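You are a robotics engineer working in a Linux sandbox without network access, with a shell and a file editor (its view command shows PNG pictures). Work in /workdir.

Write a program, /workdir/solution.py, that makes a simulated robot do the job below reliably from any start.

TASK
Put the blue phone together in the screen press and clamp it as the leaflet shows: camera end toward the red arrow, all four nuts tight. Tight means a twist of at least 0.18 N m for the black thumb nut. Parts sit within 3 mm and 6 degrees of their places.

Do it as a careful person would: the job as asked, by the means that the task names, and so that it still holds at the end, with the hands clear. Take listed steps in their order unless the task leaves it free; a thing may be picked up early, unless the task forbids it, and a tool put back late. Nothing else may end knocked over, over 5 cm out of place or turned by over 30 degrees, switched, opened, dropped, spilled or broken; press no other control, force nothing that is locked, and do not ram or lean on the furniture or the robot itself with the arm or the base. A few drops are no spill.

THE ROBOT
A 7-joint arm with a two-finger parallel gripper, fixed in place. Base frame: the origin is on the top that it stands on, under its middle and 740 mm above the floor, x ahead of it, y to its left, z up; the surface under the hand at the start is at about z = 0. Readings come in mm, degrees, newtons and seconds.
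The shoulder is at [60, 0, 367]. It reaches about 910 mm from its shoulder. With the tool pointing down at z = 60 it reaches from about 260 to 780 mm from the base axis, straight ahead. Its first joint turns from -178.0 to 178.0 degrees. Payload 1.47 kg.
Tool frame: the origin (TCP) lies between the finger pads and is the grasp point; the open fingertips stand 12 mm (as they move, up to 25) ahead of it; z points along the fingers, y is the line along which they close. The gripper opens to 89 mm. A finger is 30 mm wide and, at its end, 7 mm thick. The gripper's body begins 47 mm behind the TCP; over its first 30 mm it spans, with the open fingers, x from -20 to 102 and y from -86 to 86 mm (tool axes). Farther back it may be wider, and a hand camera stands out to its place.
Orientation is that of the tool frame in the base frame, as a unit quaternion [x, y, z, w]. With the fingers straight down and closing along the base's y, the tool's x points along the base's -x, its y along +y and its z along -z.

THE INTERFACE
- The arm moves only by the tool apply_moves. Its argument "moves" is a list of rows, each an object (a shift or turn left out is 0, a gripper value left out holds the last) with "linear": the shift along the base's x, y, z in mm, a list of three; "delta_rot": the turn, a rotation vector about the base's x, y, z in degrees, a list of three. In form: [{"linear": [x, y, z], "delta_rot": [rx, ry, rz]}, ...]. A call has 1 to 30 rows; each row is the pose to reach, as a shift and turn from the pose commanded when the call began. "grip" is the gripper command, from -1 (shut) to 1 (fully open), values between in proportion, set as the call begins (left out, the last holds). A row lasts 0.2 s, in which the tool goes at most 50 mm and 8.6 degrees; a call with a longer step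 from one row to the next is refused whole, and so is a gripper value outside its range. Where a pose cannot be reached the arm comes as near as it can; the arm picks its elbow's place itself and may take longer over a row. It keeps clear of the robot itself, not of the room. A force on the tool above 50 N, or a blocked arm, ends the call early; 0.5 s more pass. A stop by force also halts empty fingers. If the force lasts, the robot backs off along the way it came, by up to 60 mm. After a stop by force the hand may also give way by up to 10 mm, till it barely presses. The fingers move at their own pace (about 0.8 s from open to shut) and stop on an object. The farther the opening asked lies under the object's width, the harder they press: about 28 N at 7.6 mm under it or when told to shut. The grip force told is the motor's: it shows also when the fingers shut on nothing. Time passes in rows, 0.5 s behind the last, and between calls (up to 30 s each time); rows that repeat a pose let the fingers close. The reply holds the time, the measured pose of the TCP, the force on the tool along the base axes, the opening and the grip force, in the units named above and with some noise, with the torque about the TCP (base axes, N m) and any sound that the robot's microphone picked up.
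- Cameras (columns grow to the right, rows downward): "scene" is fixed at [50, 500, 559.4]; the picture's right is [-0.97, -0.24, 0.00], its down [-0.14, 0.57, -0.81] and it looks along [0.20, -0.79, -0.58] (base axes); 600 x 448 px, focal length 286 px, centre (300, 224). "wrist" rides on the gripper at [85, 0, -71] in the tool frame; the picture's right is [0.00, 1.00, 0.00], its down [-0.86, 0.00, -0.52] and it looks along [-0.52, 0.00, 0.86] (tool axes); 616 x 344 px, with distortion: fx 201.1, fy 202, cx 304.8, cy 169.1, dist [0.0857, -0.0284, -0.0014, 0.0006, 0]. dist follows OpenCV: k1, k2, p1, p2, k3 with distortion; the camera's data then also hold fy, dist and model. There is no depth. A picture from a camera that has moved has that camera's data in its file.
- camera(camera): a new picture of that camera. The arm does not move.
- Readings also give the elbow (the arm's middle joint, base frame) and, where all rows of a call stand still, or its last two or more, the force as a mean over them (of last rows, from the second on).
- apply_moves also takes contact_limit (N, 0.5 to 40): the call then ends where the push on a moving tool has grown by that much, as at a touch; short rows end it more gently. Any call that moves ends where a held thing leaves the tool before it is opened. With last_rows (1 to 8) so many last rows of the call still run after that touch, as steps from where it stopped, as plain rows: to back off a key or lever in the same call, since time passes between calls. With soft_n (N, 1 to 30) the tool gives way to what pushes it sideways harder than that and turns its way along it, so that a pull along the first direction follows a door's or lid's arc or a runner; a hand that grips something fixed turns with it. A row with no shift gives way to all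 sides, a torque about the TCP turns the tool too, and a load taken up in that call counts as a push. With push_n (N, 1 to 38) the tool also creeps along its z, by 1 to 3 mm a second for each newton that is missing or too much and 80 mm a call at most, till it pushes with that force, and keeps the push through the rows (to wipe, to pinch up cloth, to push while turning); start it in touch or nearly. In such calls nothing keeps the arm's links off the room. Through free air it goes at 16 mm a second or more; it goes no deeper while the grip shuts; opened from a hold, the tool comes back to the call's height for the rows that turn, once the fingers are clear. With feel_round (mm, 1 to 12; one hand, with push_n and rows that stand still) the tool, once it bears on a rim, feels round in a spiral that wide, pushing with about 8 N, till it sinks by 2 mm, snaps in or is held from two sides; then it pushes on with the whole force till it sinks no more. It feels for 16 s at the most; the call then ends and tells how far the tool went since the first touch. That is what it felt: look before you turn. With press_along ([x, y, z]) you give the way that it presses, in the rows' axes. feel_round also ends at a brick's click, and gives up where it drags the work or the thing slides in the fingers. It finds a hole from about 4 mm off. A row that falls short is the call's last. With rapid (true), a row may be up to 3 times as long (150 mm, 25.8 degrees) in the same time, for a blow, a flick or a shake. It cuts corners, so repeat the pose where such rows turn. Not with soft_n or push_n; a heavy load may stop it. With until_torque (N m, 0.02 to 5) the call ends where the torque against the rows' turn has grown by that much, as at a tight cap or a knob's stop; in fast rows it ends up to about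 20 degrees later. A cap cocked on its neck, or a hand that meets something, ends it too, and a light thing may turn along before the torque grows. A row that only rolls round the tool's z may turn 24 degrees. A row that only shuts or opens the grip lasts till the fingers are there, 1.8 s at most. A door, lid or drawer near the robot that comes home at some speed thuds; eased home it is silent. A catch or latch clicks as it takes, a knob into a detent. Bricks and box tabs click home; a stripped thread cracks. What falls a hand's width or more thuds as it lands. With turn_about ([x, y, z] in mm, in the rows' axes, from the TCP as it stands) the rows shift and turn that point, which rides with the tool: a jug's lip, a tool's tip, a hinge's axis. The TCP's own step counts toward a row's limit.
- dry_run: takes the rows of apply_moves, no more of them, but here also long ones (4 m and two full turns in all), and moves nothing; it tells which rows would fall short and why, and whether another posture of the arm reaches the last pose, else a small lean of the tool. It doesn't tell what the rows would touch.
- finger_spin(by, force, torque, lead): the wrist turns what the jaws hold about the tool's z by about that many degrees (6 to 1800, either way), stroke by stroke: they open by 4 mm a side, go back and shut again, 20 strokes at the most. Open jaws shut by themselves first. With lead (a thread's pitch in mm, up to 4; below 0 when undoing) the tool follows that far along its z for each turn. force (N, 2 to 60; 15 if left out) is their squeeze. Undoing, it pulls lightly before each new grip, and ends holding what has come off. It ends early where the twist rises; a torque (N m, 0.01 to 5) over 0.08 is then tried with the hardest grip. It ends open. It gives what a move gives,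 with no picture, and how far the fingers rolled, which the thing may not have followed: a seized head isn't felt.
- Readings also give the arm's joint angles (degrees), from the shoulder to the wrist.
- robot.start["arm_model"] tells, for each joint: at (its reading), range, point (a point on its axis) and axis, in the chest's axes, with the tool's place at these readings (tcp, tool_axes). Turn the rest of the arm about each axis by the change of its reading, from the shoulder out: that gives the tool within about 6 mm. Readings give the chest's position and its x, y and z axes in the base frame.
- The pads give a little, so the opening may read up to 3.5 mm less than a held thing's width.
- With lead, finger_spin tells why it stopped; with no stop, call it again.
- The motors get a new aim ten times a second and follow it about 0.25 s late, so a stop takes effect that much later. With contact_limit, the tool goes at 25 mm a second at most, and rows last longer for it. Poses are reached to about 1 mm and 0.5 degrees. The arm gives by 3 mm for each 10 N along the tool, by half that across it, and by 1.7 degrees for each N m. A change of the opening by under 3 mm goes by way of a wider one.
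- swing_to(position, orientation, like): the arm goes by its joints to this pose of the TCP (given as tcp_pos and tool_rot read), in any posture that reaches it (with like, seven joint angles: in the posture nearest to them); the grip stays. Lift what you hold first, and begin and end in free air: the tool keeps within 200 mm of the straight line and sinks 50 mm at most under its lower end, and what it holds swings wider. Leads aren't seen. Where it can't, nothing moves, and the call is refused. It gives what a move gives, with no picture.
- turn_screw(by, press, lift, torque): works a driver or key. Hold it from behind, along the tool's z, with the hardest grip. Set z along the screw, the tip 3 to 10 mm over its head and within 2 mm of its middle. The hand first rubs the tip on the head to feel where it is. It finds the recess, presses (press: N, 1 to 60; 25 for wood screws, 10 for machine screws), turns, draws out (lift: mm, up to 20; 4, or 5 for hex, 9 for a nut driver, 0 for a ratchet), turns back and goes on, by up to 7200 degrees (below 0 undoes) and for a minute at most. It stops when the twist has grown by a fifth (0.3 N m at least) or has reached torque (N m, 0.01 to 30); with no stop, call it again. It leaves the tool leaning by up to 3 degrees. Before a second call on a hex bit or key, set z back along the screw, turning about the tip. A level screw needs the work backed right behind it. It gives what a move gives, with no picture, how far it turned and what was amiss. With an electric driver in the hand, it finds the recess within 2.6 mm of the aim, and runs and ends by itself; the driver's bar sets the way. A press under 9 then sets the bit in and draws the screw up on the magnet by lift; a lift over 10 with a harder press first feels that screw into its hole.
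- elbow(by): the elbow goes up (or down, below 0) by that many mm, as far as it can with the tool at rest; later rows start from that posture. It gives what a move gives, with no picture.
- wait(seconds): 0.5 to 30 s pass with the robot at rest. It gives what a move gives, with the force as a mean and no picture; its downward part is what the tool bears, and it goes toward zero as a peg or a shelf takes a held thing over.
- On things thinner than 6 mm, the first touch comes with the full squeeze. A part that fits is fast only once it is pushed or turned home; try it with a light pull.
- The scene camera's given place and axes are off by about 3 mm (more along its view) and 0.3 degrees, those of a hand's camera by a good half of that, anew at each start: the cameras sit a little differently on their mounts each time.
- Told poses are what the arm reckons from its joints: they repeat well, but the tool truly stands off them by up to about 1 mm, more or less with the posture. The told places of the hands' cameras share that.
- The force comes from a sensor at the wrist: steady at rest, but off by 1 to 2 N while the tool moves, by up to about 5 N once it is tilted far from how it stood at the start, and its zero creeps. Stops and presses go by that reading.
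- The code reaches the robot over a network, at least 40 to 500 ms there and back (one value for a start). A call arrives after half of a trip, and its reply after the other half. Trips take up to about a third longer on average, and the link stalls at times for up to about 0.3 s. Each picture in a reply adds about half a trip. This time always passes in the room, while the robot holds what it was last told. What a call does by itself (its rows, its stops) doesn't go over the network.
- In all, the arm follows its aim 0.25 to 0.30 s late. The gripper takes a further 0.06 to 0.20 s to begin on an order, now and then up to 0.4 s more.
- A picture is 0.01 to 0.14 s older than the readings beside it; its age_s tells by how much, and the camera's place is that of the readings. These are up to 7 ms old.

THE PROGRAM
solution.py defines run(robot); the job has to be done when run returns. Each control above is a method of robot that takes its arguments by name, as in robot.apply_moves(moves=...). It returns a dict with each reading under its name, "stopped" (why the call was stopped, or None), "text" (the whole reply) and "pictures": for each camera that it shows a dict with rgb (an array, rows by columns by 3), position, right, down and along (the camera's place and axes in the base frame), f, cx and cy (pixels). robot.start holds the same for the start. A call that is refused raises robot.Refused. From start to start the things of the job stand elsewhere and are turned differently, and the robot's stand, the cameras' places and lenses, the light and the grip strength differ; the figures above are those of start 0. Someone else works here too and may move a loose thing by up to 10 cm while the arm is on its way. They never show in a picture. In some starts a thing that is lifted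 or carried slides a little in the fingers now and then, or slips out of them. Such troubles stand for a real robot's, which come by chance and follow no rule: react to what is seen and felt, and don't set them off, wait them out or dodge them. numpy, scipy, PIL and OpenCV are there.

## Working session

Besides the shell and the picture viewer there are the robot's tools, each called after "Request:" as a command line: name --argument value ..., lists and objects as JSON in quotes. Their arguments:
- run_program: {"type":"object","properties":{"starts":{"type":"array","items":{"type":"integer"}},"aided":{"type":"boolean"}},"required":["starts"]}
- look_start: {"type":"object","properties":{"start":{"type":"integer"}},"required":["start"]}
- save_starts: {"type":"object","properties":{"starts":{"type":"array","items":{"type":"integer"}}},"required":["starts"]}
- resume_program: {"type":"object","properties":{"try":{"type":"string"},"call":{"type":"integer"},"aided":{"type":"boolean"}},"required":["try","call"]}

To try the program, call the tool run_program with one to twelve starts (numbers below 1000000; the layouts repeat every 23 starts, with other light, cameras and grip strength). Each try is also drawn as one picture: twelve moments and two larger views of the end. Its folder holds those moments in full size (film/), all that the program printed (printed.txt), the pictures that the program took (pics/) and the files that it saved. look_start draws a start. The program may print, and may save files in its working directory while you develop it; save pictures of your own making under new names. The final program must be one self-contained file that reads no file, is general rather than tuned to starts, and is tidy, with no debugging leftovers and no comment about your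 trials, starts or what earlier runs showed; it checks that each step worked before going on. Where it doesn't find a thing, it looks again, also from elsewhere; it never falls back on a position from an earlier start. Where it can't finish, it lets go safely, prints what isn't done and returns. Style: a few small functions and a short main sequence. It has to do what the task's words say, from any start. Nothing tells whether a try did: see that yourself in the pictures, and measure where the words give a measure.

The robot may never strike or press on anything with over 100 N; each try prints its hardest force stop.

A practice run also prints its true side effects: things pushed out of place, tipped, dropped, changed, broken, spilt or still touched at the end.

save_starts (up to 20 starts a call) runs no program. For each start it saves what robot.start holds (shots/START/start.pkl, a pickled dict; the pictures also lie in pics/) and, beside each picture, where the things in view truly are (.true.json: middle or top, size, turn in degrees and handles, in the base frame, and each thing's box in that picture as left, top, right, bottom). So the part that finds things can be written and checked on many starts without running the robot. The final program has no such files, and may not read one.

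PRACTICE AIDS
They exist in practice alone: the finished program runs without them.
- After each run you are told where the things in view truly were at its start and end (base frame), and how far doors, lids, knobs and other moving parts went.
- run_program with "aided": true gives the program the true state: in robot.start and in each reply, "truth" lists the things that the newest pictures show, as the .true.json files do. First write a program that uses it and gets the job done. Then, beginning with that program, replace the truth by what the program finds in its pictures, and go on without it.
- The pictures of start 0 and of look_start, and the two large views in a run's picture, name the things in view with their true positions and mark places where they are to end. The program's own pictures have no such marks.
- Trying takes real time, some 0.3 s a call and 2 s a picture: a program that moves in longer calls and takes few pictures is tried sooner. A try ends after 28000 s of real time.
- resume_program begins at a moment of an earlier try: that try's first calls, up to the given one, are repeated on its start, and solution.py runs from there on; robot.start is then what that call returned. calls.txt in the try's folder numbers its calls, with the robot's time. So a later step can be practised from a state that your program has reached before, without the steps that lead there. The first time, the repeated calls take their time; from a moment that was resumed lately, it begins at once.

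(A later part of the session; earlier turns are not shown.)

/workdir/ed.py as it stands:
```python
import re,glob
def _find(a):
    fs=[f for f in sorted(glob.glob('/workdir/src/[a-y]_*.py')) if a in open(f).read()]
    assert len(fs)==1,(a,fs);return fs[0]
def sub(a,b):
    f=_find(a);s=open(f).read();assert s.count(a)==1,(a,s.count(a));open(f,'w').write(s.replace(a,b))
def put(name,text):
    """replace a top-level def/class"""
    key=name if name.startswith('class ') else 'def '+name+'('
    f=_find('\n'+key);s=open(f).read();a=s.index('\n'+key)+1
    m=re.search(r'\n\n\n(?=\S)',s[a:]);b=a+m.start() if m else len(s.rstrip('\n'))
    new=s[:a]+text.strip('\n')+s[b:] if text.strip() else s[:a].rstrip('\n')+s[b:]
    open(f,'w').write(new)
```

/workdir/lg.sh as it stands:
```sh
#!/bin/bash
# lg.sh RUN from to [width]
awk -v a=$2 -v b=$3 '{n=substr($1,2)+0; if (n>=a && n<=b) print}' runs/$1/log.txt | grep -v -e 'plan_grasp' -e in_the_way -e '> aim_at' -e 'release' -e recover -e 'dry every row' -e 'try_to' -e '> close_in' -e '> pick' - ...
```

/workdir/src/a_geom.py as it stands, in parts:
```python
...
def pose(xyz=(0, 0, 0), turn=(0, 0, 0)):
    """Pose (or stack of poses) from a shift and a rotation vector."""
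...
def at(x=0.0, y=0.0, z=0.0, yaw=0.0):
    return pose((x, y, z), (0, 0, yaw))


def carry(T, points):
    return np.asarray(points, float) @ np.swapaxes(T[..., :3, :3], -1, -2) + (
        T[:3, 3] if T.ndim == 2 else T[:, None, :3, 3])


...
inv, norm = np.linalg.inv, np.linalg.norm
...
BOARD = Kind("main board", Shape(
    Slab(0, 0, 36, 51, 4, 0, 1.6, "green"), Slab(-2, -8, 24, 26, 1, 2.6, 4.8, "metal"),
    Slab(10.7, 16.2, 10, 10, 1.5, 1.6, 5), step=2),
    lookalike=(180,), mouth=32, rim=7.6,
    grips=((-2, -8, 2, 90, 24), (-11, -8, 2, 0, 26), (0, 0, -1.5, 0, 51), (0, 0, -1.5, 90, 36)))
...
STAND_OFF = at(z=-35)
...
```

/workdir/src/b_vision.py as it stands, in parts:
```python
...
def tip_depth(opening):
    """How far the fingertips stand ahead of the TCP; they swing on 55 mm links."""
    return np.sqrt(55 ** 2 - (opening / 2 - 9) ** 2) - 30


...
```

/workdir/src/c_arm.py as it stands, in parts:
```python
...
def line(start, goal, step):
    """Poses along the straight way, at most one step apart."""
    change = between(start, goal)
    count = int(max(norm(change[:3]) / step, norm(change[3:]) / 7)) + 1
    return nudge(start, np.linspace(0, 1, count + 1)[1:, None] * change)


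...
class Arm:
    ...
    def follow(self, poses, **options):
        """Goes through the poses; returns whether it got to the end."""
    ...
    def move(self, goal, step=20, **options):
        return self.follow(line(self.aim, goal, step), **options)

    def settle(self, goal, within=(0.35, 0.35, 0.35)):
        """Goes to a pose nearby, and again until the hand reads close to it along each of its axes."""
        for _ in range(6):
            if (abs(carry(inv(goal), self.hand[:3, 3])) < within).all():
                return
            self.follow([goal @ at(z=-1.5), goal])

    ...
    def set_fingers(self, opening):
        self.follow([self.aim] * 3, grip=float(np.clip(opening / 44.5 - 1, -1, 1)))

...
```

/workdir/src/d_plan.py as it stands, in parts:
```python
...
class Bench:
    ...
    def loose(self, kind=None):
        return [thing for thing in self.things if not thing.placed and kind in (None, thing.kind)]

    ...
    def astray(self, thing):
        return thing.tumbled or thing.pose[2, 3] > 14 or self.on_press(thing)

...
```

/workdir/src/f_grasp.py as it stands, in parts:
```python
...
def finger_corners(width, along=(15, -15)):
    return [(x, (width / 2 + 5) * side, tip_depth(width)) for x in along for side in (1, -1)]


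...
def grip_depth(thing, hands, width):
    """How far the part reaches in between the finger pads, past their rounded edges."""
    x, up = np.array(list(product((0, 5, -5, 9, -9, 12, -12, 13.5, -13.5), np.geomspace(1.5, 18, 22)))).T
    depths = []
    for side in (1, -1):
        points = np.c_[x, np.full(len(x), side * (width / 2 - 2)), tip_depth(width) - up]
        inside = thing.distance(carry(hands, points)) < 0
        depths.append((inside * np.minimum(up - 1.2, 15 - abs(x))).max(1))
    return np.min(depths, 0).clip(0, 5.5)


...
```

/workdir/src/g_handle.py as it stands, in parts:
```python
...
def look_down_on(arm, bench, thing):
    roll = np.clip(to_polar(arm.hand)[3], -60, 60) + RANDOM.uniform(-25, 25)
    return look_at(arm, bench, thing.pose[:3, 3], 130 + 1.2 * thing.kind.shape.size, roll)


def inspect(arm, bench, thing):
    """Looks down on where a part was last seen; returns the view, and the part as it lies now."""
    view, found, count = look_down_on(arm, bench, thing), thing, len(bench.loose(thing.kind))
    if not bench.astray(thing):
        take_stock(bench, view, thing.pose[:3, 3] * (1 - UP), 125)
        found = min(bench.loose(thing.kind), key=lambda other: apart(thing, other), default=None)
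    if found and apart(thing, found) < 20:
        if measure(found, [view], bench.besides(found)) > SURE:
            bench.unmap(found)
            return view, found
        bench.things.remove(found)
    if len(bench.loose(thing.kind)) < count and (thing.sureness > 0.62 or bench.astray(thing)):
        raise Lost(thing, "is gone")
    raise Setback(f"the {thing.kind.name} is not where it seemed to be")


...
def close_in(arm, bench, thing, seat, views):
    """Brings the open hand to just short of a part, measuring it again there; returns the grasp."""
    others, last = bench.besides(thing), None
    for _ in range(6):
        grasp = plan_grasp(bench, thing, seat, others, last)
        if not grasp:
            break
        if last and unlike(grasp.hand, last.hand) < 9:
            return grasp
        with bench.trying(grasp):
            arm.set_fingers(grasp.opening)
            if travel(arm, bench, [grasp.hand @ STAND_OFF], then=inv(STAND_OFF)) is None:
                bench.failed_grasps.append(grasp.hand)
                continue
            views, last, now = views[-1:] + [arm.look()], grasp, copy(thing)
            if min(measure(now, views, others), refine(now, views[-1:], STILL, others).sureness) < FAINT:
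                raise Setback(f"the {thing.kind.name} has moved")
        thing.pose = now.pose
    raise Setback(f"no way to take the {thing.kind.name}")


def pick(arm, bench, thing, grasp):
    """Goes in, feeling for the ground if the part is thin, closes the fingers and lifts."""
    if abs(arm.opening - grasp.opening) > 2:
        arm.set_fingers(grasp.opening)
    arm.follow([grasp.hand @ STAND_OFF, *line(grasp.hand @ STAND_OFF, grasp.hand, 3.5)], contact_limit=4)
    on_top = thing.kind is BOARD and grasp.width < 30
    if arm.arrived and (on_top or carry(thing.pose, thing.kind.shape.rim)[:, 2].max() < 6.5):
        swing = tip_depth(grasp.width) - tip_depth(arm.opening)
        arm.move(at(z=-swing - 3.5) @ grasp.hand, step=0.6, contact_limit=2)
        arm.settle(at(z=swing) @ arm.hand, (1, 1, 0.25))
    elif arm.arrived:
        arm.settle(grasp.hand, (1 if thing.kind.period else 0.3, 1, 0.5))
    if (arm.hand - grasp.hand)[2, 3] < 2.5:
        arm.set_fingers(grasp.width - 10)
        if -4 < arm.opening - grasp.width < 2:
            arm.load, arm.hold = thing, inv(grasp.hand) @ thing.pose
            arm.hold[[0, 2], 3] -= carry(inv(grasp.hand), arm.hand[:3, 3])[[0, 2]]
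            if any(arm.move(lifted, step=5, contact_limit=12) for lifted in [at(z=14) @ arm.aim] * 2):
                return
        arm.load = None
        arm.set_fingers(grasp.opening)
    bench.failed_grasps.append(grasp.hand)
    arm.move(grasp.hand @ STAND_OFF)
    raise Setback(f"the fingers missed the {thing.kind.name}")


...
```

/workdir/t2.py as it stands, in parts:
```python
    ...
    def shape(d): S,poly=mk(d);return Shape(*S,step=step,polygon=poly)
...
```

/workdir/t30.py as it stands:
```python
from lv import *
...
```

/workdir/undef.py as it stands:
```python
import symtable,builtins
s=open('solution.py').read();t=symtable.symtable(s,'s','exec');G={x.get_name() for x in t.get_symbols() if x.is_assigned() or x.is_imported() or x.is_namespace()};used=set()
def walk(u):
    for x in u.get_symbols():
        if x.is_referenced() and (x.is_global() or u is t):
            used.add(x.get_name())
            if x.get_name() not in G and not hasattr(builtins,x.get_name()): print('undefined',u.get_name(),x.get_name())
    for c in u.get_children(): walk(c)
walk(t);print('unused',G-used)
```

```bash
cd /workdir && cp -r src src_v24 && python3 - <<'E'
from ed import *
sub("np.geomspace(1.5, 18, 22)","np.geomspace(1.5, 18, 23)")
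sub('''        for _ in range(6):
            if (abs(carry(inv(goal), self.hand[:3, 3])) < within).all():
                return
            self.follow([goal @ at(z=-1.5), goal])
''','''        aim = goal
        for k in range(6):
            error = carry(inv(goal), self.hand[:3, 3])
            if (abs(error) < within).all():
                return
            if k > 1:
                aim = aim @ pose(-0.4 * error.clip(-1, 1))
            self.follow([aim @ at(z=-1.5), aim])
''')
sub('''    view, found, count = look_down_on(arm, bench, thing), thing, len(bench.loose(thing.kind))
''','''    view, found, count = look_down_on(arm, bench, thing), thing, len(bench.loose(thing.kind))
    was_there = thing.sureness > 0.62 or bench.astray(thing)
''')
sub("< count and (thing.sureness > 0.62 or bench.astray(thing)):","< count and was_there:")
sub('''    arm.follow([grasp.hand @ STAND_OFF, *line(grasp.hand @ STAND_OFF, grasp.hand, 3.5)], contact_limit=4)
    on_top = thing.kind is BOARD and grasp.width < 30
    if arm.arrived and (on_top or carry(thing.pose, thing.kind.shape.rim)[:, 2].max() < 6.5):
        swing = tip_depth(grasp.width) - tip_depth(arm.opening)
        arm.move(at(z=-swing - 3.5) @ grasp.hand, step=0.6, contact_limit=2)
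        arm.settle(at(z=swing) @ arm.hand, (1, 1, 0.25))
''','''    if not arm.follow([grasp.hand @ STAND_OFF, *line(grasp.hand @ STAND_OFF, grasp.hand, 3.5)], contact_limit=4):
        if norm(arm.force - unloaded) < 1.5:
            arm.move(grasp.hand, step=1.5, contact_limit=4)
    on_top = thing.kind is BOARD and grasp.width < 30
    if arm.arrived and (on_top or carry(grasp.hand, finger_corners(grasp.width))[:, 2].min() < 0.5):
        swing = tip_depth(grasp.width) - tip_depth(arm.opening)
        arm.move(at(z=-swing - 3.5) @ grasp.hand, step=0.6, contact_limit=2)
        arm.settle(at(z=swing - 0.2) @ arm.hand, (1, 1, 0.25))
''')
sub('''        arm.set_fingers(grasp.opening)
    if not arm.follow([grasp.hand @ STAND_OFF,''','''        arm.set_fingers(grasp.opening)
    unloaded = arm.force
    if not arm.follow([grasp.hand @ STAND_OFF,''')
E
sed -n '/^class Kind/,$p' src/a_geom.py
```

```text
class Kind:
    """A sort of thing, and how it is handled."""
    name: str
    shape: Shape
    period: int = 360       # the turn after which it looks the same again
    lookalike: tuple = ()   # turns after which it looks nearly the same
    clarity: float = 1      # share of its edges that a picture tells apart
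    grips: tuple = ()       # (x, y, height of the fingertips, direction of the tool's x, width)
    spare_grips: tuple = ()     # further grips for a part that has fallen over
    reversible: bool = False
    tilts: tuple = (30,)    # by how much it may lie tilted after a fall
    mouth: float = 34       # height above the bench at which it meets its guides in the press
    rim: float = 0          # height above its seat below which the fingertips cannot go


@dataclass(eq=False)
class Thing:
    kind: Kind
    pose: np.ndarray
    sureness: float = 0
    placed: bool = False
    tumbled: bool = False

    def local(self, points):
        return carry(inv(self.pose), points)

    def distance(self, points):
        return self.kind.shape.distance(self.local(points))


def sureness_of(thing):
    return thing.sureness


def apart(thing, other):
    return norm((thing.pose - other.pose)[:2, 3])


def across(width, bite, places=(0, 20, -20, 40, -40)):
    return tuple((x, 0, bite, 0, width) for x in places)


def all_round(width, bite):
    return tuple((0, 0, bite, yaw, width) for yaw in range(0, 180, 15))


PRESS = Kind("press", Shape(
    Slab(0, 0, 204, 112, 6, 0, 12),
    *(disc(a * x, b * y, *size) for a, b in CORNERS for x, y, *size in (
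        (52, 35.4, 5, 12, 21), (67, 20.4, 5, 12, 21), (86, 40, 12, 12, 38.5), (86, 40, 6, 38.5, 61.7))),
    step=3, lines=list(combinations([(80, -11, 12), (98, 0, 12), (80, 11, 12)], 2))))
BLOCK = Kind("corner block", Shape(
    Slab(0, 8, 28, 12, 0, 0, 22, "pale"), Slab(8, 0, 12, 28, 0, 0, 22, "pale"),
    disc(-7, 8, 6, 0, 0), disc(8, -7, 6, 0, 0), disc(-7, 8, 6, 22, 22, "hole"), disc(8, -7, 6, 22, 22, "hole"),
    lines=[((x, y, 0), (x, y, 22)) for x, y in ((14, 14), (-14, 14), (-14, 2), (2, -14), (14, -14))],
    step=1.2, tint="cream"),
    lookalike=(90, -90, 180), grips=((2, 0, 6, 0, 28), (0, 2, 6, 90, 28)), spare_grips=((0, 0, 6, 45, 39.6),),
    reversible=True, tilts=(45, 90), mouth=21)
PAD = Kind("press pad", Shape(Slab(0, 0, 120, 57, 4, 0, 8, "red")),
           period=180, grips=across(57, 1.5))
BODY = Kind("phone body", Shape(
    Slab(0, 0, 119.6, 56.7, 7, 0, 8, "blue"), Slab(0, 0, 116.5, 53.5, 5.2, 8, 8),
    Slab(-49.9, 0, 13.5, 47.7, 2, 7.8, 7.8, "black"), Slab(21.1, 0, 2, 53, 0, 7.8, 7.8, "black"),
    disc(50.6, 15.6, 9.8, 1.2, 1.2)),
    lookalike=(180,), grips=across(57, 1.5), clarity=0.72)
BATTERY = Kind("battery", Shape(
    Slab(0, 0, 61.8, 46, 1.5, 0, 4.6, "dark"), Slab(28.4, 13.8, 5, 10.6, 0, 4.6, 4.6, "gold"), step=2),
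    lookalike=(180,), grips=across(46, 0.8, (0, 15, -15)) + ((0, 0, 0.8, 90, 62),), mouth=30, rim=7.6)
BOARD = Kind("main board", Shape(
    Slab(0, 0, 36, 51, 4, 0, 1.6, "green"), Slab(-2, -8, 24, 26, 1, 2.6, 4.8, "metal"),
    Slab(10.7, 16.2, 10, 10, 1.5, 1.6, 5), step=2),
    lookalike=(180,), mouth=32, rim=7.6,
    grips=((-2, -8, 2, 90, 24), (-11, -8, 2, 0, 26), (0, 0, -1.5, 0, 51), (0, 0, -1.5, 90, 36)))
SCREEN = Kind("touch screen", Shape(
    Slab(0, 0, 120, 57, 7, 0, 2.4, "pale"), Slab(0, 0, 93.5, 51, 0, 2.4, 2.4, "dark"),
    Slab(51.5, 0, 15, 18, 2, 2.4, 2.4, "red"), tint="dark"),
    grips=across(57, -1.2))
PLATE = Kind("press plate", Shape(
    Slab(0, 0, 194, 104, 6, 0, 8, "glass"), Slab(0, 0, 64, 16, 4, 8, 32, "dark"), step=4, tint="dark"),
    period=180, grips=across(16, 13, (0,)), mouth=62)
BUFFER = Kind("buffer", Shape(disc(0, 0, 18, 0, 9, "yellow"), disc(0, 0, 7, 9, 9), step=1),
              period=0, grips=all_round(18, 1.5), reversible=True, tilts=(30, 60, 90), mouth=62)
NUT = Kind("thumb nut", Shape(
    disc(0, 0, 25.4, 4, 14, "black"), disc(0, 0, 13, 0, 4), disc(0, 0, 6.8, 14, 14), step=1, tint="dark"),
    period=0, grips=all_round(26, 3), tilts=(30, 60, 90, 120, 150, 180), mouth=62)
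PARTS = (PLATE, SCREEN, PAD, BODY, BATTERY, BOARD, BLOCK, BUFFER, NUT)
LEAFLET = Kind("leaflet", Shape(Slab(0, 0, 420, 300, 0, -1, 0), step=8))
PROP = Kind("leaflet with its prop", Shape(Slab(0, 0, 420, 300, 0, -100, 0), step=20))
WALL = Kind("unseen space behind the leaflets", Shape(Slab(0, 90, 4000, 100, 0, 0, 1000), step=200))
STAND = Kind("robot's stand", Shape(Slab(0, 32, 282, 368, 0, 0, 101), disc(-105, 165, 70, 101, 900), step=20))
TIGHT = 0.25    # N m; the nuts need 0.18
STILL, LYING = (0.3, 0.3, 0.3, 0.3, 0.3, 0.3), (3, 3, 0.6, 0.1, 0.1, 5)     # doubts about a pose
LEANING, TUMBLED = (3, 3, 5, 10, 10, 4), (1.5, 1.5, 1.5, 5, 5, 5)
STAND_OFF = at(z=-35)
SURE = 0.48     # sureness from which a sighting counts as a part
FAINT = 0.32    # sureness from which a known part counts as still there
```

```bash
cd /workdir && python3 - <<'E'
from ed import *
sub('''    if arm.arrived and (on_top or carry(grasp.hand, finger_corners(grasp.width))[:, 2].min() < 0.5):
''','''    thin = carry(thing.pose, thing.kind.shape.rim)[:, 2].max() < 6.5
    if arm.arrived and (on_top or thin or carry(grasp.hand, finger_corners(grasp.width))[:, 2].min() < 0.5):
''')
E
./build.sh && python3 undef.py; grep -n "keep_only" -A6 src/b_vision.py; cat t30.py | head -30; free -m
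```

```text
1833 solution.py
unused set()
138:    def keep_only(self, name):
139-        """Frees the memory of all but one of the maps."""
140-        self.maps, self.rgb, self.smooth = {name: self.maps[name]}, None, None
141-
142-    def find_edges(self, points, along, window):
143-        """For each point: the nearest strong edge's pixel, the normal there, and a weight."""
144-        pixels = self.project(points)
from lv import *
import resource
rss('start');run='024_start93'
vs,n=survey_views(run);a,b,m=restore(run,n);rss('loaded')
take_stock(b,vs[8],vs[8].on_level(np.array([[305.,110.]]),0)[0],150);rss('stock')
for v in vs: v.maps
rss('maps');b.map_clutter(vs);rss('clutter')
for t in b.things: plan_grasp(b,t,None,b.besides(t))
rss('grasps');list(spot_specks(NUT,vs[:3],b.press.pose[:3,3],[],b.fixed));rss('specks')
list(spot_leaflets(b.press,vs[:6]));rss('leaflets')
               total        used        free      shared  buff/cache   available
Mem:            3984         371        3460          13         381        3613
Swap:              0           0           0
```

Request:
run_program --starts '[117,118,119,120,123,126,14,18]' --aided true

```text
start 117: the program ran to its end; ended at 2154 s after 884 calls; force stops 0; side effects: none; picture: runs/025_start117/film.png
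truly, at the start (base frame, mm): cream corner block middle [356.0, -102.0, 11.0], turned 59.0 degrees; cream corner block middle [384.0, -240.0, 11.0], turned 83.0 degrees; cream corner block middle [418.0, -61.0, 11.0], turned 108.0 degrees; cream corner block middle [482.0, -129.0, 11.0], turned -129.0 degrees; red press pad middle [225.0, -246.0, 4.0], turned -5.0 degrees; red press pad middle [236.0, -113.0, 4.0], turned -5.0 degrees; blue phone body middle [231.0, -573.0, 4.0], turned 89.0 degrees; small main board middle [346.0, -661.0, 9.0], turned -89.0 degrees; slim black battery middle [310.0, -573.0, 11.0], turned -75.0 degrees; white touch screen middle [195.0, -655.0, 10.0], turned 1.0 degrees; clear press plate middle [338.0, -414.0, 16.0], turned -88.0 degrees; yellow buffer middle [257.0, -361.0, 5.0], turned -106.0 degrees; yellow buffer middle [339.0, -210.0, 5.0], turned -4.0 degrees; yellow buffer middle [50.0, -311.0, 5.0], turned -8.0 degrees; yellow buffer middle [414.0, -123.0, 5.0], turned 32.0 degrees; black thumb nut middle [42.0, -489.0, 7.0], turned -96.0 degrees
truly, at the end (base frame, mm): cream corner block middle [218.0, -464.0, 23.0], turned -91.0 degrees; cream corner block middle [162.0, -464.0, 23.0], turned -180.0 degrees; cream corner block middle [218.0, -346.0, 23.0], turned 0.0 degrees; cream corner block middle [163.0, -346.0, 23.0], turned 90.0 degrees; red press pad middle [190.0, -405.0, 16.0], turned 90.0 degrees; red press pad middle [189.0, -405.0, 34.0], turned -90.0 degrees; clear press plate middle [190.0, -405.0, 54.0], turned -90.0 degrees; black thumb nut middle [230.0, -491.0, 62.0], turned -137.0 degrees; black thumb nut middle [230.0, -319.0, 62.0], turned 9.0 degrees; black thumb nut middle [150.0, -491.0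, 62.0], turned -107.0 degrees; black thumb nut middle [150.0, -319.0, 62.0], turned 147.0 degrees; black dust cap middle [230.0, -49.0, 14.0], turned -90.0 degrees; press leaflet middle [537.0, -405.0, 133.0], turned -90.0 degrees; black dust cap middle [230.0, -5.0, 14.0], turned -90.0 degrees; white cell spacer middle [150.0, 15.0, 6.0], turned -88.0 degrees; blue button cap middle [230.0, 37.0, 14.0], turned -90.0 degrees
[415] the fingers missed the touch screen
[434] the fingers missed the touch screen
[452] the fingers missed the touch screen
[467] the fingers missed the touch screen
[638] the buffer has moved
The phone is assembled and clamped.
calls 884 pics 161 cpu 297 wall 2098

start 118: the program ran to its end; ended at 944 s after 435 calls; force stops 0; side effects: none; picture: runs/025_start118/film.png
truly, at the start (base frame, mm): cream corner block middle [160.0, 465.0, 11.0], turned -14.0 degrees; cream corner block middle [379.0, 465.0, 11.0], turned 105.0 degrees; cream corner block middle [524.0, 401.0, 11.0], turned -3.0 degrees; cream corner block middle [375.0, 392.0, 11.0], turned 73.0 degrees; red press pad middle [242.0, 308.0, 4.0], turned -14.0 degrees; red press pad middle [263.0, 399.0, 4.0], turned 2.0 degrees; blue phone body middle [285.0, -185.0, 4.0], turned 178.0 degrees; small main board middle [372.0, -97.0, 12.0], turned -85.0 degrees; slim black battery middle [392.0, 6.0, 10.0], turned -97.0 degrees; white touch screen middle [231.0, -102.0, 10.0], turned 3.0 degrees; clear press plate middle [389.0, 178.0, 16.0], turned -98.0 degrees; yellow buffer middle [73.0, 448.0, 5.0], turned 87.0 degrees; yellow buffer middle [353.0, 325.0, 5.0], turned -3.0 degrees; yellow buffer middle [439.0, 405.0, 5.0], turned -12.0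 degrees; black thumb nut middle [434.0, -66.0, 7.0], turned 144.0 degrees; black thumb nut middle [507.0, -149.0, 7.0], turned -160.0 degrees
truly, at the end (base frame, mm): cream corner block middle [267.0, 86.0, 23.0], turned -90.0 degrees; cream corner block middle [267.0, 204.0, 23.0], turned 0.0 degrees; cream corner block middle [213.0, 204.0, 23.0], turned 90.0 degrees; cream corner block middle [213.0, 86.0, 23.0], turned 180.0 degrees; red press pad middle [240.0, 145.0, 16.0], turned -90.0 degrees; red press pad middle [263.0, 399.0, 4.0], turned 2.0 degrees; blue phone body middle [152.0, 479.0, 4.0], turned -26.0 degrees; small main board middle [372.0, -97.0, 12.0], turned -85.0 degrees; slim black battery middle [392.0, 6.0, 10.0], turned -97.0 degrees; white touch screen middle [231.0, -102.0, 10.0], turned 3.0 degrees; clear press plate middle [389.0, 178.0, 16.0], turned -98.0 degrees; yellow buffer middle [73.0, 448.0, 5.0], turned 87.0 degrees; yellow buffer middle [120.0, 252.0, 5.0], turned -170.0 degrees; black thumb nut middle [434.0, -66.0, 7.0], turned 144.0 degrees; black thumb nut middle [507.0, -149.0, 7.0], turned -160.0 degrees; black thumb nut middle [292.0, 5.0, 7.0], turned 92.0 degrees
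[325] the phone body has slid in the fingers
[328] the phone body slipped out of the fingers
[360] the leaflet's edge is out of reach
[365] the leaflet's edge is out of reach
[370] the leaflet's edge is out of reach
[375] the leaflet's edge is out of reach
[380] the leaflet's edge is out of reach
[387] the leaflet's edge is out of reach
[392] the leaflet's edge is out of reach
[397] the leaflet's edge is out of reach
[402] the leaflet's edge is out of reach
[407] the leaflet's edge is out of reach
[412] the leaflet's edge is out of reach
[417] the leaflet's edge is out of reach
[422] the leaflet's edge is out of reach
[427] the leaflet's edge is out of reach
Stopped: the leaflet's edge is out of reach. Not done: fit a phone body, fit a battery, fit a main board, fit a touch screen, fit a press pad, fit a press plate, fit a buffer, fit a buffer, fit a buffer, fit a buffer, fit a thumb nut, fit a thumb nut, fit a thumb nut, fit a thumb nut, try a nut for tightness, try a nut for tightness, try a nut for tightness, try a nut for tightness.
[428] the leaflet's edge is out of reach
[429] the leaflet's edge is out of reach
[430] the leaflet's edge is out of reach
Not done: put the leaflet back.
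calls 435 pics 95 cpu 221 wall 1051

start 119: the program ran to its end; ended at 1963 s after 749 calls; force stops 2, the hardest at 50 N; side effects: none; picture: runs/025_start119/film.png
truly, at the start (base frame, mm): cream corner block middle [318.0, 41.0, 11.0], turned -70.0 degrees; cream corner block middle [379.0, 137.0, 11.0], turned 174.0 degrees; cream corner block middle [388.0, 316.0, 11.0], turned -90.0 degrees; cream corner block middle [334.0, 266.0, 11.0], turned 109.0 degrees; red press pad middle [281.0, -168.0, 4.0], turned 86.0 degrees; red press pad middle [191.0, 102.0, 4.0], turned -135.0 degrees; blue phone body middle [511.0, -204.0, 4.0], turned -141.0 degrees; small main board middle [684.0, -161.0, 12.0], turned -45.0 degrees; slim black battery middle [656.0, -87.0, 8.0], turned -64.0 degrees; white touch screen middle [600.0, -268.0, 10.0], turned 45.0 degrees; clear press plate middle [519.0, 20.0, 16.0], turned -39.0 degrees; yellow buffer middle [340.0, 168.0, 5.0], turned 144.0 degrees; yellow buffer middle [344.0, 88.0, 5.0], turned -10.0 degrees; yellow buffer middle [383.0, 67.0, 5.0], turned -7.0 degrees; black thumb nut middle [786.0, -95.0, 7.0], turned -136.0 degrees; black thumb nut middle [842.0, -76.0, 7.0], turned 37.0 degrees
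truly, at the end (base frame, mm): cream corner block middle [443.0, -143.0, 23.0], turned -135.0 degrees; cream corner block middle [360.0, -59.0, 23.0], turned 135.0 degrees; cream corner block middle [482.0, -103.0, 23.0], turned -45.0 degrees; cream corner block middle [398.0, -20.0, 23.0], turned 45.0 degrees; red press pad middle [421.0, -81.0, 16.0], turned -45.0 degrees; red press pad middle [421.0, -81.0, 34.0], turned 135.0 degrees; clear press plate middle [422.0, -82.0, 54.0], turned -45.0 degrees; black thumb nut middle [453.0, -170.0, 62.0], turned 178.0 degrees; black thumb nut middle [388.0, 8.0, 62.0], turned -19.0 degrees; black thumb nut middle [332.0, -49.0, 62.0], turned 49.0 degrees; black thumb nut middle [510.0, -114.0, 62.0], turned 176.0 degrees; press leaflet middle [663.0, 139.0, 133.0], turned -46.0 degrees; white cell spacer middle [95.0, 187.0, 6.0], turned -43.0 degrees
[173] the corner block is not where it seemed to be
[289] the fingers missed the battery
[304] the fingers missed the battery
The phone is assembled and clamped.
calls 749 pics 142 cpu 247 wall 1938

start 120: the program ran to its end; ended at 2232 s after 951 calls; force stops 0; side effects: none; picture: runs/025_start120/film.png
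truly, at the start (base frame, mm): cream corner block middle [351.0, 157.0, 11.0], turned -79.0 degrees; cream corner block middle [391.0, -220.0, 11.0], turned -43.0 degrees; cream corner block middle [408.0, 212.0, 11.0], turned 110.0 degrees; cream corner block middle [464.0, 289.0, 11.0], turned -97.0 degrees; red press pad middle [342.0, -89.0, 4.0], turned 67.0 degrees; red press pad middle [400.0, 99.0, 4.0], turned 47.0 degrees; blue phone body middle [477.0, -425.0, 4.0], turned -58.0 degrees; small main board middle [779.0, -222.0, 10.0], turned -37.0 degrees; slim black battery middle [656.0, -199.0, 2.0], turned -59.0 degrees; white touch screen middle [545.0, -391.0, 6.0], turned 28.0 degrees; clear press plate middle [587.0, -40.0, 16.0], turned -48.0 degrees; yellow buffer middle [474.0, 49.0, 5.0], turned -133.0 degrees; yellow buffer middle [515.0, 101.0, 5.0], turned 71.0 degrees; yellow buffer middle [498.0, 148.0, 5.0], turned 107.0 degrees; black thumb nut middle [747.0, -126.0, 7.0], turned -62.0 degrees; black thumb nut middle [853.0, -195.0, 7.0], turned 164.0 degrees
truly, at the end (base frame, mm): cream corner block middle [469.0, -91.0, 23.0], turned 44.0 degrees; cream corner block middle [514.0, -213.0, 23.0], turned -135.0 degrees; cream corner block middle [430.0, -130.0, 23.0], turned 135.0 degrees; cream corner block middle [553.0, -174.0, 23.0], turned -45.0 degrees; red press pad middle [490.0, -152.0, 34.0], turned 135.0 degrees; clear press plate middle [492.0, -152.0, 54.0], turned -45.0 degrees; black thumb nut middle [581.0, -185.0, 62.0], turned -100.0 degrees; black thumb nut middle [524.0, -241.0, 62.0], turned 110.0 degrees; black thumb nut middle [459.0, -63.0, 62.0], turned 18.0 degrees; black thumb nut middle [402.0,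 -120.0, 62.0], turned -165.0 degrees; press leaflet middle [734.0, 91.0, 133.0], turned -45.0 degrees; white cell spacer middle [166.0, 117.0, 6.0], turned -43.0 degrees; blue button cap middle [207.0, 189.0, 14.0], turned -45.0 degrees
[411] the fingers missed the touch screen
[428] the touch screen slipped out of the fingers
[464] the fingers missed the touch screen
[484] the fingers missed the touch screen
[502] the fingers missed the touch screen
[519] the fingers missed the touch screen
[564] the touch screen slipped out of the fingers
The phone is assembled and clamped.
calls 951 pics 171 cpu 330 wall 2141

start 123: the program ran to its end; ended at 2407 s after 986 calls; force stops 5, the hardest at 70 N; side effects: none; picture: runs/025_start123/film.png
truly, at the start (base frame, mm): cream corner block middle [311.0, -119.0, 11.0], turned -48.0 degrees; cream corner block middle [391.0, 229.0, 11.0], turned -40.0 degrees; cream corner block middle [397.0, 320.0, 11.0], turned 28.0 degrees; cream corner block middle [425.0, 184.0, 11.0], turned 68.0 degrees; red press pad middle [298.0, 24.0, 4.0], turned 47.0 degrees; red press pad middle [228.0, 68.0, 4.0], turned 41.0 degrees; blue phone body middle [446.0, -304.0, 4.0], turned -61.0 degrees; small main board middle [614.0, -86.0, 12.0], turned -14.0 degrees; slim black battery middle [560.0, -177.0, 2.0], turned -64.0 degrees; white touch screen middle [634.0, -258.0, 9.0], turned 47.0 degrees; clear press plate middle [511.0, 51.0, 16.0], turned -36.0 degrees; yellow buffer middle [354.0, 195.0, 5.0], turned 20.0 degrees; yellow buffer middle [342.0, 259.0, 5.0], turned 28.0 degrees; yellow buffer middle [260.0, 199.0, 5.0], turned 23.0 degrees; yellow buffer middle [352.0, 105.0, 5.0], turned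 45.0 degrees; black thumb nut middle [683.0, -60.0, 7.0], turned -30.0 degrees
truly, at the end (base frame, mm): cream corner block middle [398.0, -20.0, 23.0], turned 45.0 degrees; cream corner block middle [360.0, -59.0, 23.0], turned 135.0 degrees; cream corner block middle [482.0, -104.0, 23.0], turned -45.0 degrees; cream corner block middle [443.0, -143.0, 23.0], turned -135.0 degrees; red press pad middle [421.0, -81.0, 34.0], turned 135.0 degrees; red press pad middle [421.0, -81.0, 16.0], turned -45.0 degrees; blue phone body middle [420.0, -81.0, 24.0], turned -45.0 degrees; white touch screen middle [421.0, -81.0, 29.0], turned -45.0 degrees; clear press plate middle [421.0, -81.0, 54.0], turned -45.0 degrees; black thumb nut middle [510.0, -114.0, 62.0], turned -73.0 degrees; black thumb nut middle [332.0, -49.0, 62.0], turned 177.0 degrees; black thumb nut middle [453.0, -170.0, 62.0], turned -108.0 degrees; black thumb nut middle [388.0, 8.0, 62.0], turned -123.0 degrees; black dust cap middle [197.0, 199.0, 14.0], turned -45.0 degrees; press leaflet middle [664.0, 165.0, 133.0], turned -45.0 degrees; black dust cap middle [166.0, 230.0, 14.0], turned -45.0 degrees
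[226] something is in the way of the hand
[334] the fingers missed the main board
[350] the fingers missed the main board
[371] the fingers missed the main board
[385] the fingers missed the main board
[405] the fingers missed the main board
[419] the fingers missed the main board
[495] the fingers missed the touch screen
[538] the press pad has slid in the fingers
[806] the thumb nut is gone
[900] the fingers missed the thumb nut
The phone is assembled and clamped.
calls 986 pics 174 cpu 302 wall 2251

start 126: the program ran to its end; ended at 2107 s after 810 calls; force stops 0; side effects: none; picture: runs/025_start126/film.png
truly, at the start (base frame, mm): cream corner block middle [356.0, -68.0, 11.0], turned -139.0 degrees; cream corner block middle [428.0, -185.0, 11.0], turned -86.0 degrees; cream corner block middle [528.0, -96.0, 11.0], turned 120.0 degrees; cream corner block middle [91.0, -209.0, 11.0], turned -121.0 degrees; red press pad middle [268.0, -189.0, 4.0], turned -10.0 degrees; red press pad middle [243.0, -72.0, 4.0], turned 19.0 degrees; blue phone body middle [82.0, -484.0, 4.0], turned -162.0 degrees; small main board middle [426.0, -602.0, 3.0], turned -78.0 degrees; slim black battery middle [261.0, -518.0, 2.0], turned -79.0 degrees; white touch screen middle [240.0, -606.0, 10.0], turned -2.0 degrees; clear press plate middle [397.0, -354.0, 16.0], turned -88.0 degrees; yellow buffer middle [149.0, -380.0, 5.0], turned 36.0 degrees; yellow buffer middle [315.0, 17.0, 5.0], turned 91.0 degrees; yellow buffer middle [383.0, -126.0, 5.0], turned -124.0 degrees; yellow buffer middle [361.0, -184.0, 5.0], turned 13.0 degrees; black thumb nut middle [458.0, -488.0, 7.0], turned -88.0 degrees
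truly, at the end (base frame, mm): cream corner block middle [268.0, -414.0, 23.0], turned -89.0 degrees; cream corner block middle [212.0, -296.0, 23.0], turned 90.0 degrees; cream corner block middle [267.0, -296.0, 23.0], turned -1.0 degrees; cream corner block middle [212.0, -414.0, 23.0], turned 180.0 degrees; red press pad middle [239.0, -354.0, 34.0], turned -90.0 degrees; clear press plate middle [240.0, -356.0, 54.0], turned -90.0 degrees; black thumb nut middle [280.0, -441.0, 62.0], turned -77.0 degrees; black thumb nut middle [200.0, -441.0, 62.0], turned -139.0 degrees; black thumb nut middle [200.0, -269.0, 62.0], turned 154.0 degrees; black thumb nut middle [280.0, -269.0, 62.0], turned -159.0 degrees; press leaflet middle [587.0, -352.0, 133.0], turned -90.0 degrees; white cell spacer middle [200.0, 65.0, 6.0], turned -88.0 degrees
The phone is assembled and clamped.
calls 810 pics 146 cpu 244 wall 1998

start 14: the program ran to its end; ended at 2243 s after 741 calls; force stops 3, the hardest at 60 N; side effects: none; picture: runs/025_start14/film.png
truly, at the start (base frame, mm): cream corner block middle [371.0, 209.0, 11.0], turned -29.0 degrees; cream corner block middle [256.0, -121.0, 11.0], turned -69.0 degrees; cream corner block middle [419.0, 146.0, 11.0], turned 162.0 degrees; cream corner block middle [417.0, 282.0, 11.0], turned -165.0 degrees; red press pad middle [323.0, 42.0, 4.0], turned 49.0 degrees; red press pad middle [219.0, 104.0, 4.0], turned -134.0 degrees; blue phone body middle [488.0, -233.0, 4.0], turned -153.0 degrees; small main board middle [684.0, -161.0, 12.0], turned -45.0 degrees; slim black battery middle [620.0, -103.0, 11.0], turned -38.0 degrees; white touch screen middle [617.0, -242.0, 10.0],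 turned 41.0 degrees; clear press plate middle [509.0, 19.0, 16.0], turned -42.0 degrees; yellow buffer middle [300.0, 214.0, 5.0], turned -54.0 degrees; yellow buffer middle [301.0, 151.0, 5.0], turned -91.0 degrees; yellow buffer middle [391.0, 101.0, 5.0], turned 158.0 degrees; yellow buffer middle [450.0, 359.0, 5.0], turned 91.0 degrees; black thumb nut middle [555.0, -125.0, 7.0], turned -144.0 degrees
truly, at the end (base frame, mm): cream corner block middle [482.0, -103.0, 23.0], turned -45.0 degrees; cream corner block middle [398.0, -20.0, 23.0], turned 45.0 degrees; cream corner block middle [443.0, -143.0, 23.0], turned -135.0 degrees; cream corner block middle [360.0, -59.0, 23.0], turned 135.0 degrees; red press pad middle [421.0, -81.0, 16.0], turned -45.0 degrees; red press pad middle [421.0, -82.0, 34.0], turned 135.0 degrees; blue phone body middle [421.0, -81.0, 24.0], turned -45.0 degrees; clear press plate middle [421.0, -82.0, 54.0], turned -45.0 degrees; black thumb nut middle [332.0, -49.0, 62.0], turned 175.0 degrees; black thumb nut middle [453.0, -170.0, 62.0], turned -80.0 degrees; black thumb nut middle [388.0, 8.0, 62.0], turned -171.0 degrees; black thumb nut middle [510.0, -114.0, 62.0], turned 115.0 degrees; press leaflet middle [664.0, 162.0, 133.0], turned -45.0 degrees; white cell spacer middle [95.0, 187.0, 6.0], turned -43.0 degrees
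[261] the phone body slipped out of the fingers
[452] something is in the way of the hand
The phone is assembled and clamped.
calls 741 pics 145 cpu 265 wall 2099

start 18: the program ran to its end; ended at 2060 s after 800 calls; force stops 0; side effects: none; picture: runs/025_start18/film.png
truly, at the start (base frame, mm): cream corner block middle [305.0, 65.0, 11.0], turned -78.0 degrees; cream corner block middle [340.0, 274.0, 11.0], turned 165.0 degrees; cream corner block middle [470.0, 166.0, 11.0], turned 60.0 degrees; cream corner block middle [429.0, 49.0, 11.0], turned 100.0 degrees; red press pad middle [346.0, -8.0, 4.0], turned 39.0 degrees; red press pad middle [183.0, 36.0, 4.0], turned 44.0 degrees; blue phone body middle [470.0, -305.0, 4.0], turned 52.0 degrees; small main board middle [732.0, -206.0, 11.0], turned -30.0 degrees; slim black battery middle [646.0, -156.0, 9.0], turned -42.0 degrees; white touch screen middle [650.0, -288.0, 10.0], turned 35.0 degrees; clear press plate middle [564.0, -15.0, 16.0], turned 143.0 degrees; yellow buffer middle [252.0, -215.0, 5.0], turned 130.0 degrees; yellow buffer middle [408.0, -206.0, 5.0], turned 167.0 degrees; yellow buffer middle [439.0, 248.0, 5.0], turned -89.0 degrees; yellow buffer middle [389.0, 130.0, 5.0], turned 96.0 degrees; black thumb nut middle [780.0, -162.0, 7.0], turned -140.0 degrees
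truly, at the end (base frame, mm): cream corner block middle [395.0, -94.0, 23.0], turned 135.0 degrees; cream corner block middle [517.0, -139.0, 23.0], turned -45.0 degrees; cream corner block middle [479.0, -178.0, 23.0], turned -135.0 degrees; cream corner block middle [434.0, -56.0, 23.0], turned 45.0 degrees; red press pad middle [456.0, -117.0, 16.0], turned -45.0 degrees; red press pad middle [456.0, -117.0, 34.0], turned -45.0 degrees; blue phone body middle [457.0, -117.0, 24.0], turned -45.0 degrees; clear press plate middle [456.0, -117.0, 54.0], turned 135.0 degrees; black thumb nut middle [367.0, -84.0, 62.0], turned 160.0 degrees; black thumb nut middle [424.0, -28.0, 62.0], turned 99.0 degrees; black thumb nut middle [545.0, -149.0, 62.0], turned 163.0 degrees; black thumb nut middle [489.0, -206.0, 62.0], turned -19.0 degrees; press leaflet middle [702.0, 129.0, 133.0], turned -45.0 degrees; white cell spacer middle [131.0, 152.0, 6.0], turned -43.0 degrees
The phone is assembled and clamped.
calls 800 pics 150 cpu 240 wall 1979
```

```bash
cd /workdir; grep -n "slide_leaflet\|leaflet_shift\|bench" runs/025_start118/log.txt | cut -c1-260 | head -20; ./lg.sh 025_start118 285 362 230
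```

```text
14:[13] bench press(238.3,143.0,-0.0 y-86.9 t0.0)s0.00 ['(25.9,237.8,-0.2 y-1.2 t60.2)', '(-420.5,129.0,-0.1 y-0.1 t60.0)']
99:[117] > leaflet_shift  block(158.6,465.1,0.0 y-13.9 t0.0)s0.82 prop(419.5,573.6,129.8 y-87.1 t60.0)s0.00 
102:[117] < leaflet_shift -0.00 block(158.6,465.1,0.0 y-13.9 t0.0)s0.82 prop(419.5,573.6,129.8 y-87.1 t60.0)s0.00 cpu 0.2
155:[141] > leaflet_shift  block(522.4,402.3,0.0 y-0.6 t0.0)s0.79 prop(419.5,573.6,129.8 y-87.1 t60.0)s0.00 
166:[141] < leaflet_shift -115.00 block(522.4,402.3,0.0 y-0.6 t0.0)s0.79 prop(419.5,573.6,129.8 y-87.1 t60.0)s0.00 cpu 1.4
167:[141] > slide_leaflet   prop(419.5,573.6,129.8 y-87.1 t60.0)s0.00 -115.00 
182:[159] < slide_leaflet None prop(402.0,722.4,129.6 y-89.6 t60.0)s0.00 cpu 1.5
223:[181] > leaflet_shift  block(417.6,335.2,0.0 y-68.1 t0.0)s0.85 prop(551.7,132.3,130.0 y-88.2 t60.2)s0.00 
226:[181] < leaflet_shift 0.00 block(417.6,335.2,0.0 y-68.1 t0.0)s0.85 prop(551.7,132.3,130.0 y-88.2 t60.2)s0.00 cpu 0.2
284:[206] > leaflet_shift  block(373.8,392.4,0.0 y72.7 t0.0)s0.94 prop(551.7,132.3,130.0 y-88.2 t60.2)s0.00 
287:[206] < leaflet_shift 0.00 block(373.8,392.4,0.0 y72.7 t0.0)s0.94 prop(551.7,132.3,130.0 y-88.2 t60.2)s0.00 cpu 0.2
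350:[240] > leaflet_shift  block(377.6,465.0,0.0 y104.6 t0.0)s0.90 prop(402.0,722.4,129.6 y-89.6 t60.0)s0.00 
353:[240] < leaflet_shift 0 block(377.6,465.0,0.0 y104.6 t0.0)s0.90 prop(402.0,722.4,129.6 y-89.6 t60.0)s0.00 cpu 0.3
389:[258] > leaflet_shift  block(422.9,334.9,0.0 y124.3 t0.0)s0.89 prop(551.7,132.3,130.0 y-88.2 t60.2)s0.00 
392:[258] < leaflet_shift 0.00 block(422.9,334.9,0.0 y124.3 t0.0)s0.89 prop(551.7,132.3,130.0 y-88.2 t60.2)s0.00 cpu 0.2
445:[282] > leaflet_shift  pad(240.8,307.9,0.0 y166.4 t0.0)s0.98 prop(551.7,132.3,130.0 y-88.2 t60.2)s0.00 
448:[282] < leaflet_shift 0.00 pad(240.8,307.9,0.0 y166.4 t0.0)s0.98 prop(551.7,132.3,130.0 y-88.2 t60.2)s0.00 cpu 0.4
569:[359] > leaflet_shift  body(150.9,478.1,0.0 y-25.5 t0.0)s0.85 prop(402.0,722.4,129.6 y-89.6 t60.0)s0.00 
572:[359] < leaflet_shift 33.93 body(150.9,478.1,0.0 y-25.5 t0.0)s0.85 prop(402.0,722.4,129.6 y-89.6 t60.0)s0.00 cpu 0.4
573:[359] > slide_leaflet   prop(402.0,722.4,129.6 y-89.6 t60.0)s0.00 33.93 
[285] mv 30 {} 616.7 [240.6,307.9,73.2] F [-0.4,0.1,0.1] op 68.9 0.1 j57 -14 -95 
[286] mv 1 {'cl': 6} 618.2 [240.7,307.7,58.4] F [-0.4,-0.1,0.0] op 68.9 0.1 j57 -17 -93 
[287] look (156.9,327.8,128.3 y75.8 t148.4)
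[287] < close_in {hand=(241.0,307.8,22.9 y166.4 t180.0) width=57 opening=69 direct=True cost=0.00} pad(241.0,307.8,0.0 y166.4 t0.0)s0.98
[288] mv 11 {'cl': 4} 621.9 [241.1,308.4,22.4] F [-0.4,-0.1,-0.1] op 68.9 0.0 j57 -21 -90 
[289] mv 2 {} 623.1 [240.9,308.1,22.4] F [-0.7,-0.4,-0.1] op 68.9 0.1 j57 -21 -90 
[290] mv 2 {} 624.4 [241.0,308.1,23.5] F [-0.6,0.0,-0.1] op 68.9 0.0 j57 -21 -90 
[291] mv 2 {} 625.6 [241.0,308.1,22.4] F [-0.5,0.1,0.0] op 68.9 0.1 j57 -21 -90 
[292] mv 2 {} 626.9 [240.4,307.4,23.7] F [-0.4,0.0,0.0] op 68.9 0.2 j57 -21 -90 
[293] mv 2 {} 628.1 [241.0,308.4,22.4] F [-0.3,-0.1,0.0] op 68.9 0.0 j57 -21 -90 
[294] mv 2 {} 629.4 [240.5,307.5,23.4] F [-0.5,0.0,0.0] op 68.9 0.0 j57 -21 -90 
[295] mv 3 {'grip': 0.06} 631.2 [240.6,307.7,23.5] F [-0.4,0.5,0.6] op 56.9 25.2 j57 -21 -90 
[296] mv 3 {'cl': 12} 632.7 [240.9,307.9,37.0] F [-0.5,0.2,-0.4] op 56.9 25.4 j57 -20 -91 
[296] < pick None pad(241.4,307.8,13.5 y166.6 t0.3)s0.98
[298] mv 22 {} 638.8 [238.8,145.8,96.5] F [-0.5,0.0,-0.6] op 56.9 25.5 j57 7 -55 
[299] mv 2 {'cl': 6} 640.9 [239.4,145.3,66.2] F [-0.6,0.0,-0.5] op 56.9 25.7 j57 -19 -37 
[300] look (238.7,231.3,136.3 y-0.3 t148.5)
[300] hold (-0.3,-0.0,23.5 y0.0 t180.0) change [-0.1 -0. 0.2 -0. 0. 0.2]
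[300] true [240.0,145.0,47.0] -90.0 0 [43.0,51.0] mine (239.4,144.8,42.5 y89.8 t0.2)
[300] < aim_at_seat (239.0,145.6,35.6 y90.3 t179.9)
[301] mv 1 {'cl': 6} 642.5 [239.4,145.4,64.2] F [-0.6,0.1,-0.5] op 56.9 25.4 j57 -20 -36 
[302] mv 16 {'cl': 4} 646.8 [239.2,145.8,35.7] F [-0.2,1.1,0.9] op 56.9 25.2 j57 -19 -36 row 16: touch
[303] mv 3 {'grip': 0.55} 648.6 [239.0,145.7,35.6] F [-0.3,0.2,0.1] op 69.1 0.0 j57 -19 -36 
[304] mv 3 {} 650.1 [238.6,145.1,70.9] F [-0.6,0.1,-0.2] op 69.1 0.0 j57 -15 -40 
[305] look (237.6,231.2,140.9 y-0.1 t148.4)
[307] mv 10 {} 654.3 [274.6,72.9,125.0] F [-0.2,0.1,-0.1] op 69.1 0.1 j57 33 -127 
[309] look (266.2,132.5,218.2 y16.8 t165.6)
[309] < misfit 0.23 pad(238.9,144.7,11.7 y89.9 t0.0)s0.88
[311] mv 22 {} 663.6 [232.2,-216.7,117.9] F [-0.3,0.2,-0.3] op 88.8 0.1 j57 34 -113 
[312] look (292.0,-186.0,206.2 y-64.4 t162.0)
[312] < inspect [ body(285.3,-184.0,0.0 y177.6 t0.0)s0.79] body(285.3,-184.0,0.0 y177.7 t0.0)s0.80
[313] mv 3 {'grip': 0.44} 673.2 [232.3,-216.5,117.9] F [-0.3,0.1,-0.2] op 64.1 0.0 j57 34 -113 
[315] mv 10 {} 676.5 [285.5,-183.8,107.7] F [-0.7,0.0,-0.2] op 64.1 0.2 j57 0 -36 
[316] mv 3 {'cl': 6} 679.4 [285.1,-183.7,58.0] F [-0.6,0.3,-0.1] op 64.1 0.1 j57 1 -37 
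[317] look (370.8,-186.4,128.5 y-92.6 t148.7)
[317] < close_in {hand=(285.3,-184.1,22.9 y-2.1 t180.0) width=57 opening=64 direct=True cost=17.46} body(285.3,-184.1,0.0 y177.9 t0.0)s0.79
[318] mv 11 {'cl': 4} 684.6 [285.0,-183.3,23.2] F [-0.3,-0.1,0.1] op 64.1 0.1 j57 0 -37 
[319] mv 3 {'grip': 0.06} 686.5 [285.0,-183.3,23.4] F [-0.5,-0.1,0.9] op 56.9 25.8 j57 0 -37 
[320] mv 3 {'cl': 12} 688.0 [284.5,-183.8,36.9] F [-0.2,0.3,-0.4] op 56.9 25.1 j57 0 -37 
[320] < pick None body(284.8,-183.9,13.5 y178.2 t0.1)s0.79
[322] mv 30 {} 695.3 [239.1,145.0,96.9] F [-0.5,0.1,-0.3] op 56.9 24.1 j57 17 -62 
[323] mv 1 {} 696.4 [239.3,145.0,97.0] F [-0.4,0.3,-0.4] op 56.9 24.5 j57 17 -62 
[324] mv 2 {'cl': 6} 698.4 [239.1,145.2,66.3] F [-0.4,0.0,-0.3] op 56.9 25.7 j57 -36 -26 
[325] look (238.0,231.0,136.6 y0.1 t148.6)
[325] ! aim_at_seat Setback('the phone body has slid in the fingers')
[325] ! insert Setback('the phone body has slid in the fingers')
[325] > put_aside 
[327] mv 25 {} 705.5 [142.2,495.2,74.9] F [-2.2,1.2,1.1] op 46.8 0.1 j57 -18 -61 row 22: the held thing left the tool; the commanded pose is now the measured one
[328] mv 3 {'grip': 0.05} 707.0 [145.5,493.8,74.5] F [-0.3,0.2,0.0] op 46.8 0.1 j57 -18 -61 
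[328] ! put_aside Lost('the phone body slipped out of the fingers')
[328] > search_near phone body [193.8 431.8 54.2] arr(1,4,4) 
[330] mv 19 {} 712.2 [239.3,458.8,159.4] F [-0.4,0.3,-0.2] op 46.8 0.0 j57 -6 12 
[332] look (269.6,517.1,248.9 y-28.2 t163.0)
[334] mv 9 {} 717.9 [86.6,387.1,160.5] F [-0.3,0.2,-0.3] op 88.3 0.1 j57 5 -7 
[335] look (87.8,454.4,248.7 y-1.5 t161.9)
[337] mv 9 {} 721.5 [226.0,265.3,162.2] F [-0.4,0.5,-0.3] op 88.3 0.1 j57 8 -25 
[338] look (244.6,332.9,248.2 y-15.7 t160.1)
[340] mv 12 {} 726.2 [137.4,544.5,124.1] F [-0.3,0.3,-0.1] op 88.3 0.1 j57 -1 1 
[341] look (144.8,610.8,212.8 y-8.6 t162.4)
[343] mv 8 {} 729.6 [28.5,435.4,124.9] F [-0.4,0.4,-0.3] op 88.3 0.2 j57 -2 6 
[344] look (29.5,502.5,213.3 y-0.2 t162.1)
[346] mv 8 {} 733.1 [168.2,382.5,123.2] F [-0.5,0.5,-0.2] op 88.3 0.1 j57 10 -16 
[347] look (179.4,447.2,212.6 y-9.7 t163.0)
[347] > find_attitude phone body [115.8 518.8 7. ] [ ] [press(239.3,145.1,-0.0 y-89.9 t0.0)s0.00 stand(0.0,0.0,0.0 y0.0 t0.0)s0.00 leaflets(626.3,134.6,0.0 y-86.9 t0.0)s0.00 prop(551.7,132.3,130.0 y-88.2 t60.2)s0.00] 
[347] < find_attitude body(117.8,494.0,2.5 y154.2 t2.4)s0.35
[349] mv 7 {} 742.2 [256.1,481.0,124.5] F [-0.4,0.1,0.0] op 88.3 0.1 j57 6 -14 
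[350] look (273.2,545.9,212.8 y-14.8 t162.0)
[352] mv 8 {} 745.7 [108.4,432.3,123.6] F [0.0,0.2,0.0] op 88.3 0.0 j57 -3 8 
[353] look (119.5,497.0,213.1 y-11.2 t163.0)
[355] mv 8 {} 749.1 [201.1,330.6,122.9] F [-0.5,0.5,-0.3] op 88.3 0.1 j57 -18 24 
[356] look (234.7,386.6,212.6 y-31.9 t163.3)
[356] > find_attitude phone body [205.8 476.8 7. ] [ ] [press(239.3,145.1,-0.0 y-89.9 t0.0)s0.00 stand(0.0,0.0,0.0 y0.0 t0.0)s0.00 leaflets(626.3,134.6,0.0 y-86.9 t0.0)s0.00 prop(551.7,132.3,130.0 y-88.2 t60.2)s0.00] 
[356] < find_attitude body(193.0,492.5,4.0 y64.7 t3.6)s0.19
[356] < search_near None
[358] mv 7 {} 759.6 [128.1,413.7,115.6] F [-0.3,0.2,0.0] op 88.3 0.0 j57 -9 25 
[359] look (155.4,473.1,205.2 y-24.9 t163.2)
[359] < inspect [ body(150.9,478.1,0.0 y-25.5 t0.0)s0.85] body(150.9,478.1,0.0 y-25.5 t0.0)s0.85
[359] > leaflet_shift body(150.9,478.1,0.0 y-25.5 t0.0)s0.85 prop(402.0,722.4,129.6 y-89.6 t60.0)s0.00 
[359] < leaflet_shift 33.93 body(150.9,478.1,0.0 y-25.5 t0.0)s0.85 prop(402.0,722.4,129.6 y-89.6 t60.0)s0.00
[359] > slide_leaflet prop(402.0,722.4,129.6 y-89.6 t60.0)s0.00 33.93 
[360] mv 3 {'grip': -1.0} 766.6 [128.2,413.6,115.6] F [-0.5,0.3,0.1] op 0.0 22.4 j57 -9 25 
[360] ! slide_leaflet Setback("the leaflet's edge is out of reach")
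[362] mv 6 {} 769.2 [144.4,410.8,116.6] F [-0.2,0.2,0.0] op 0.0 22.6 j57 -1 0 
```

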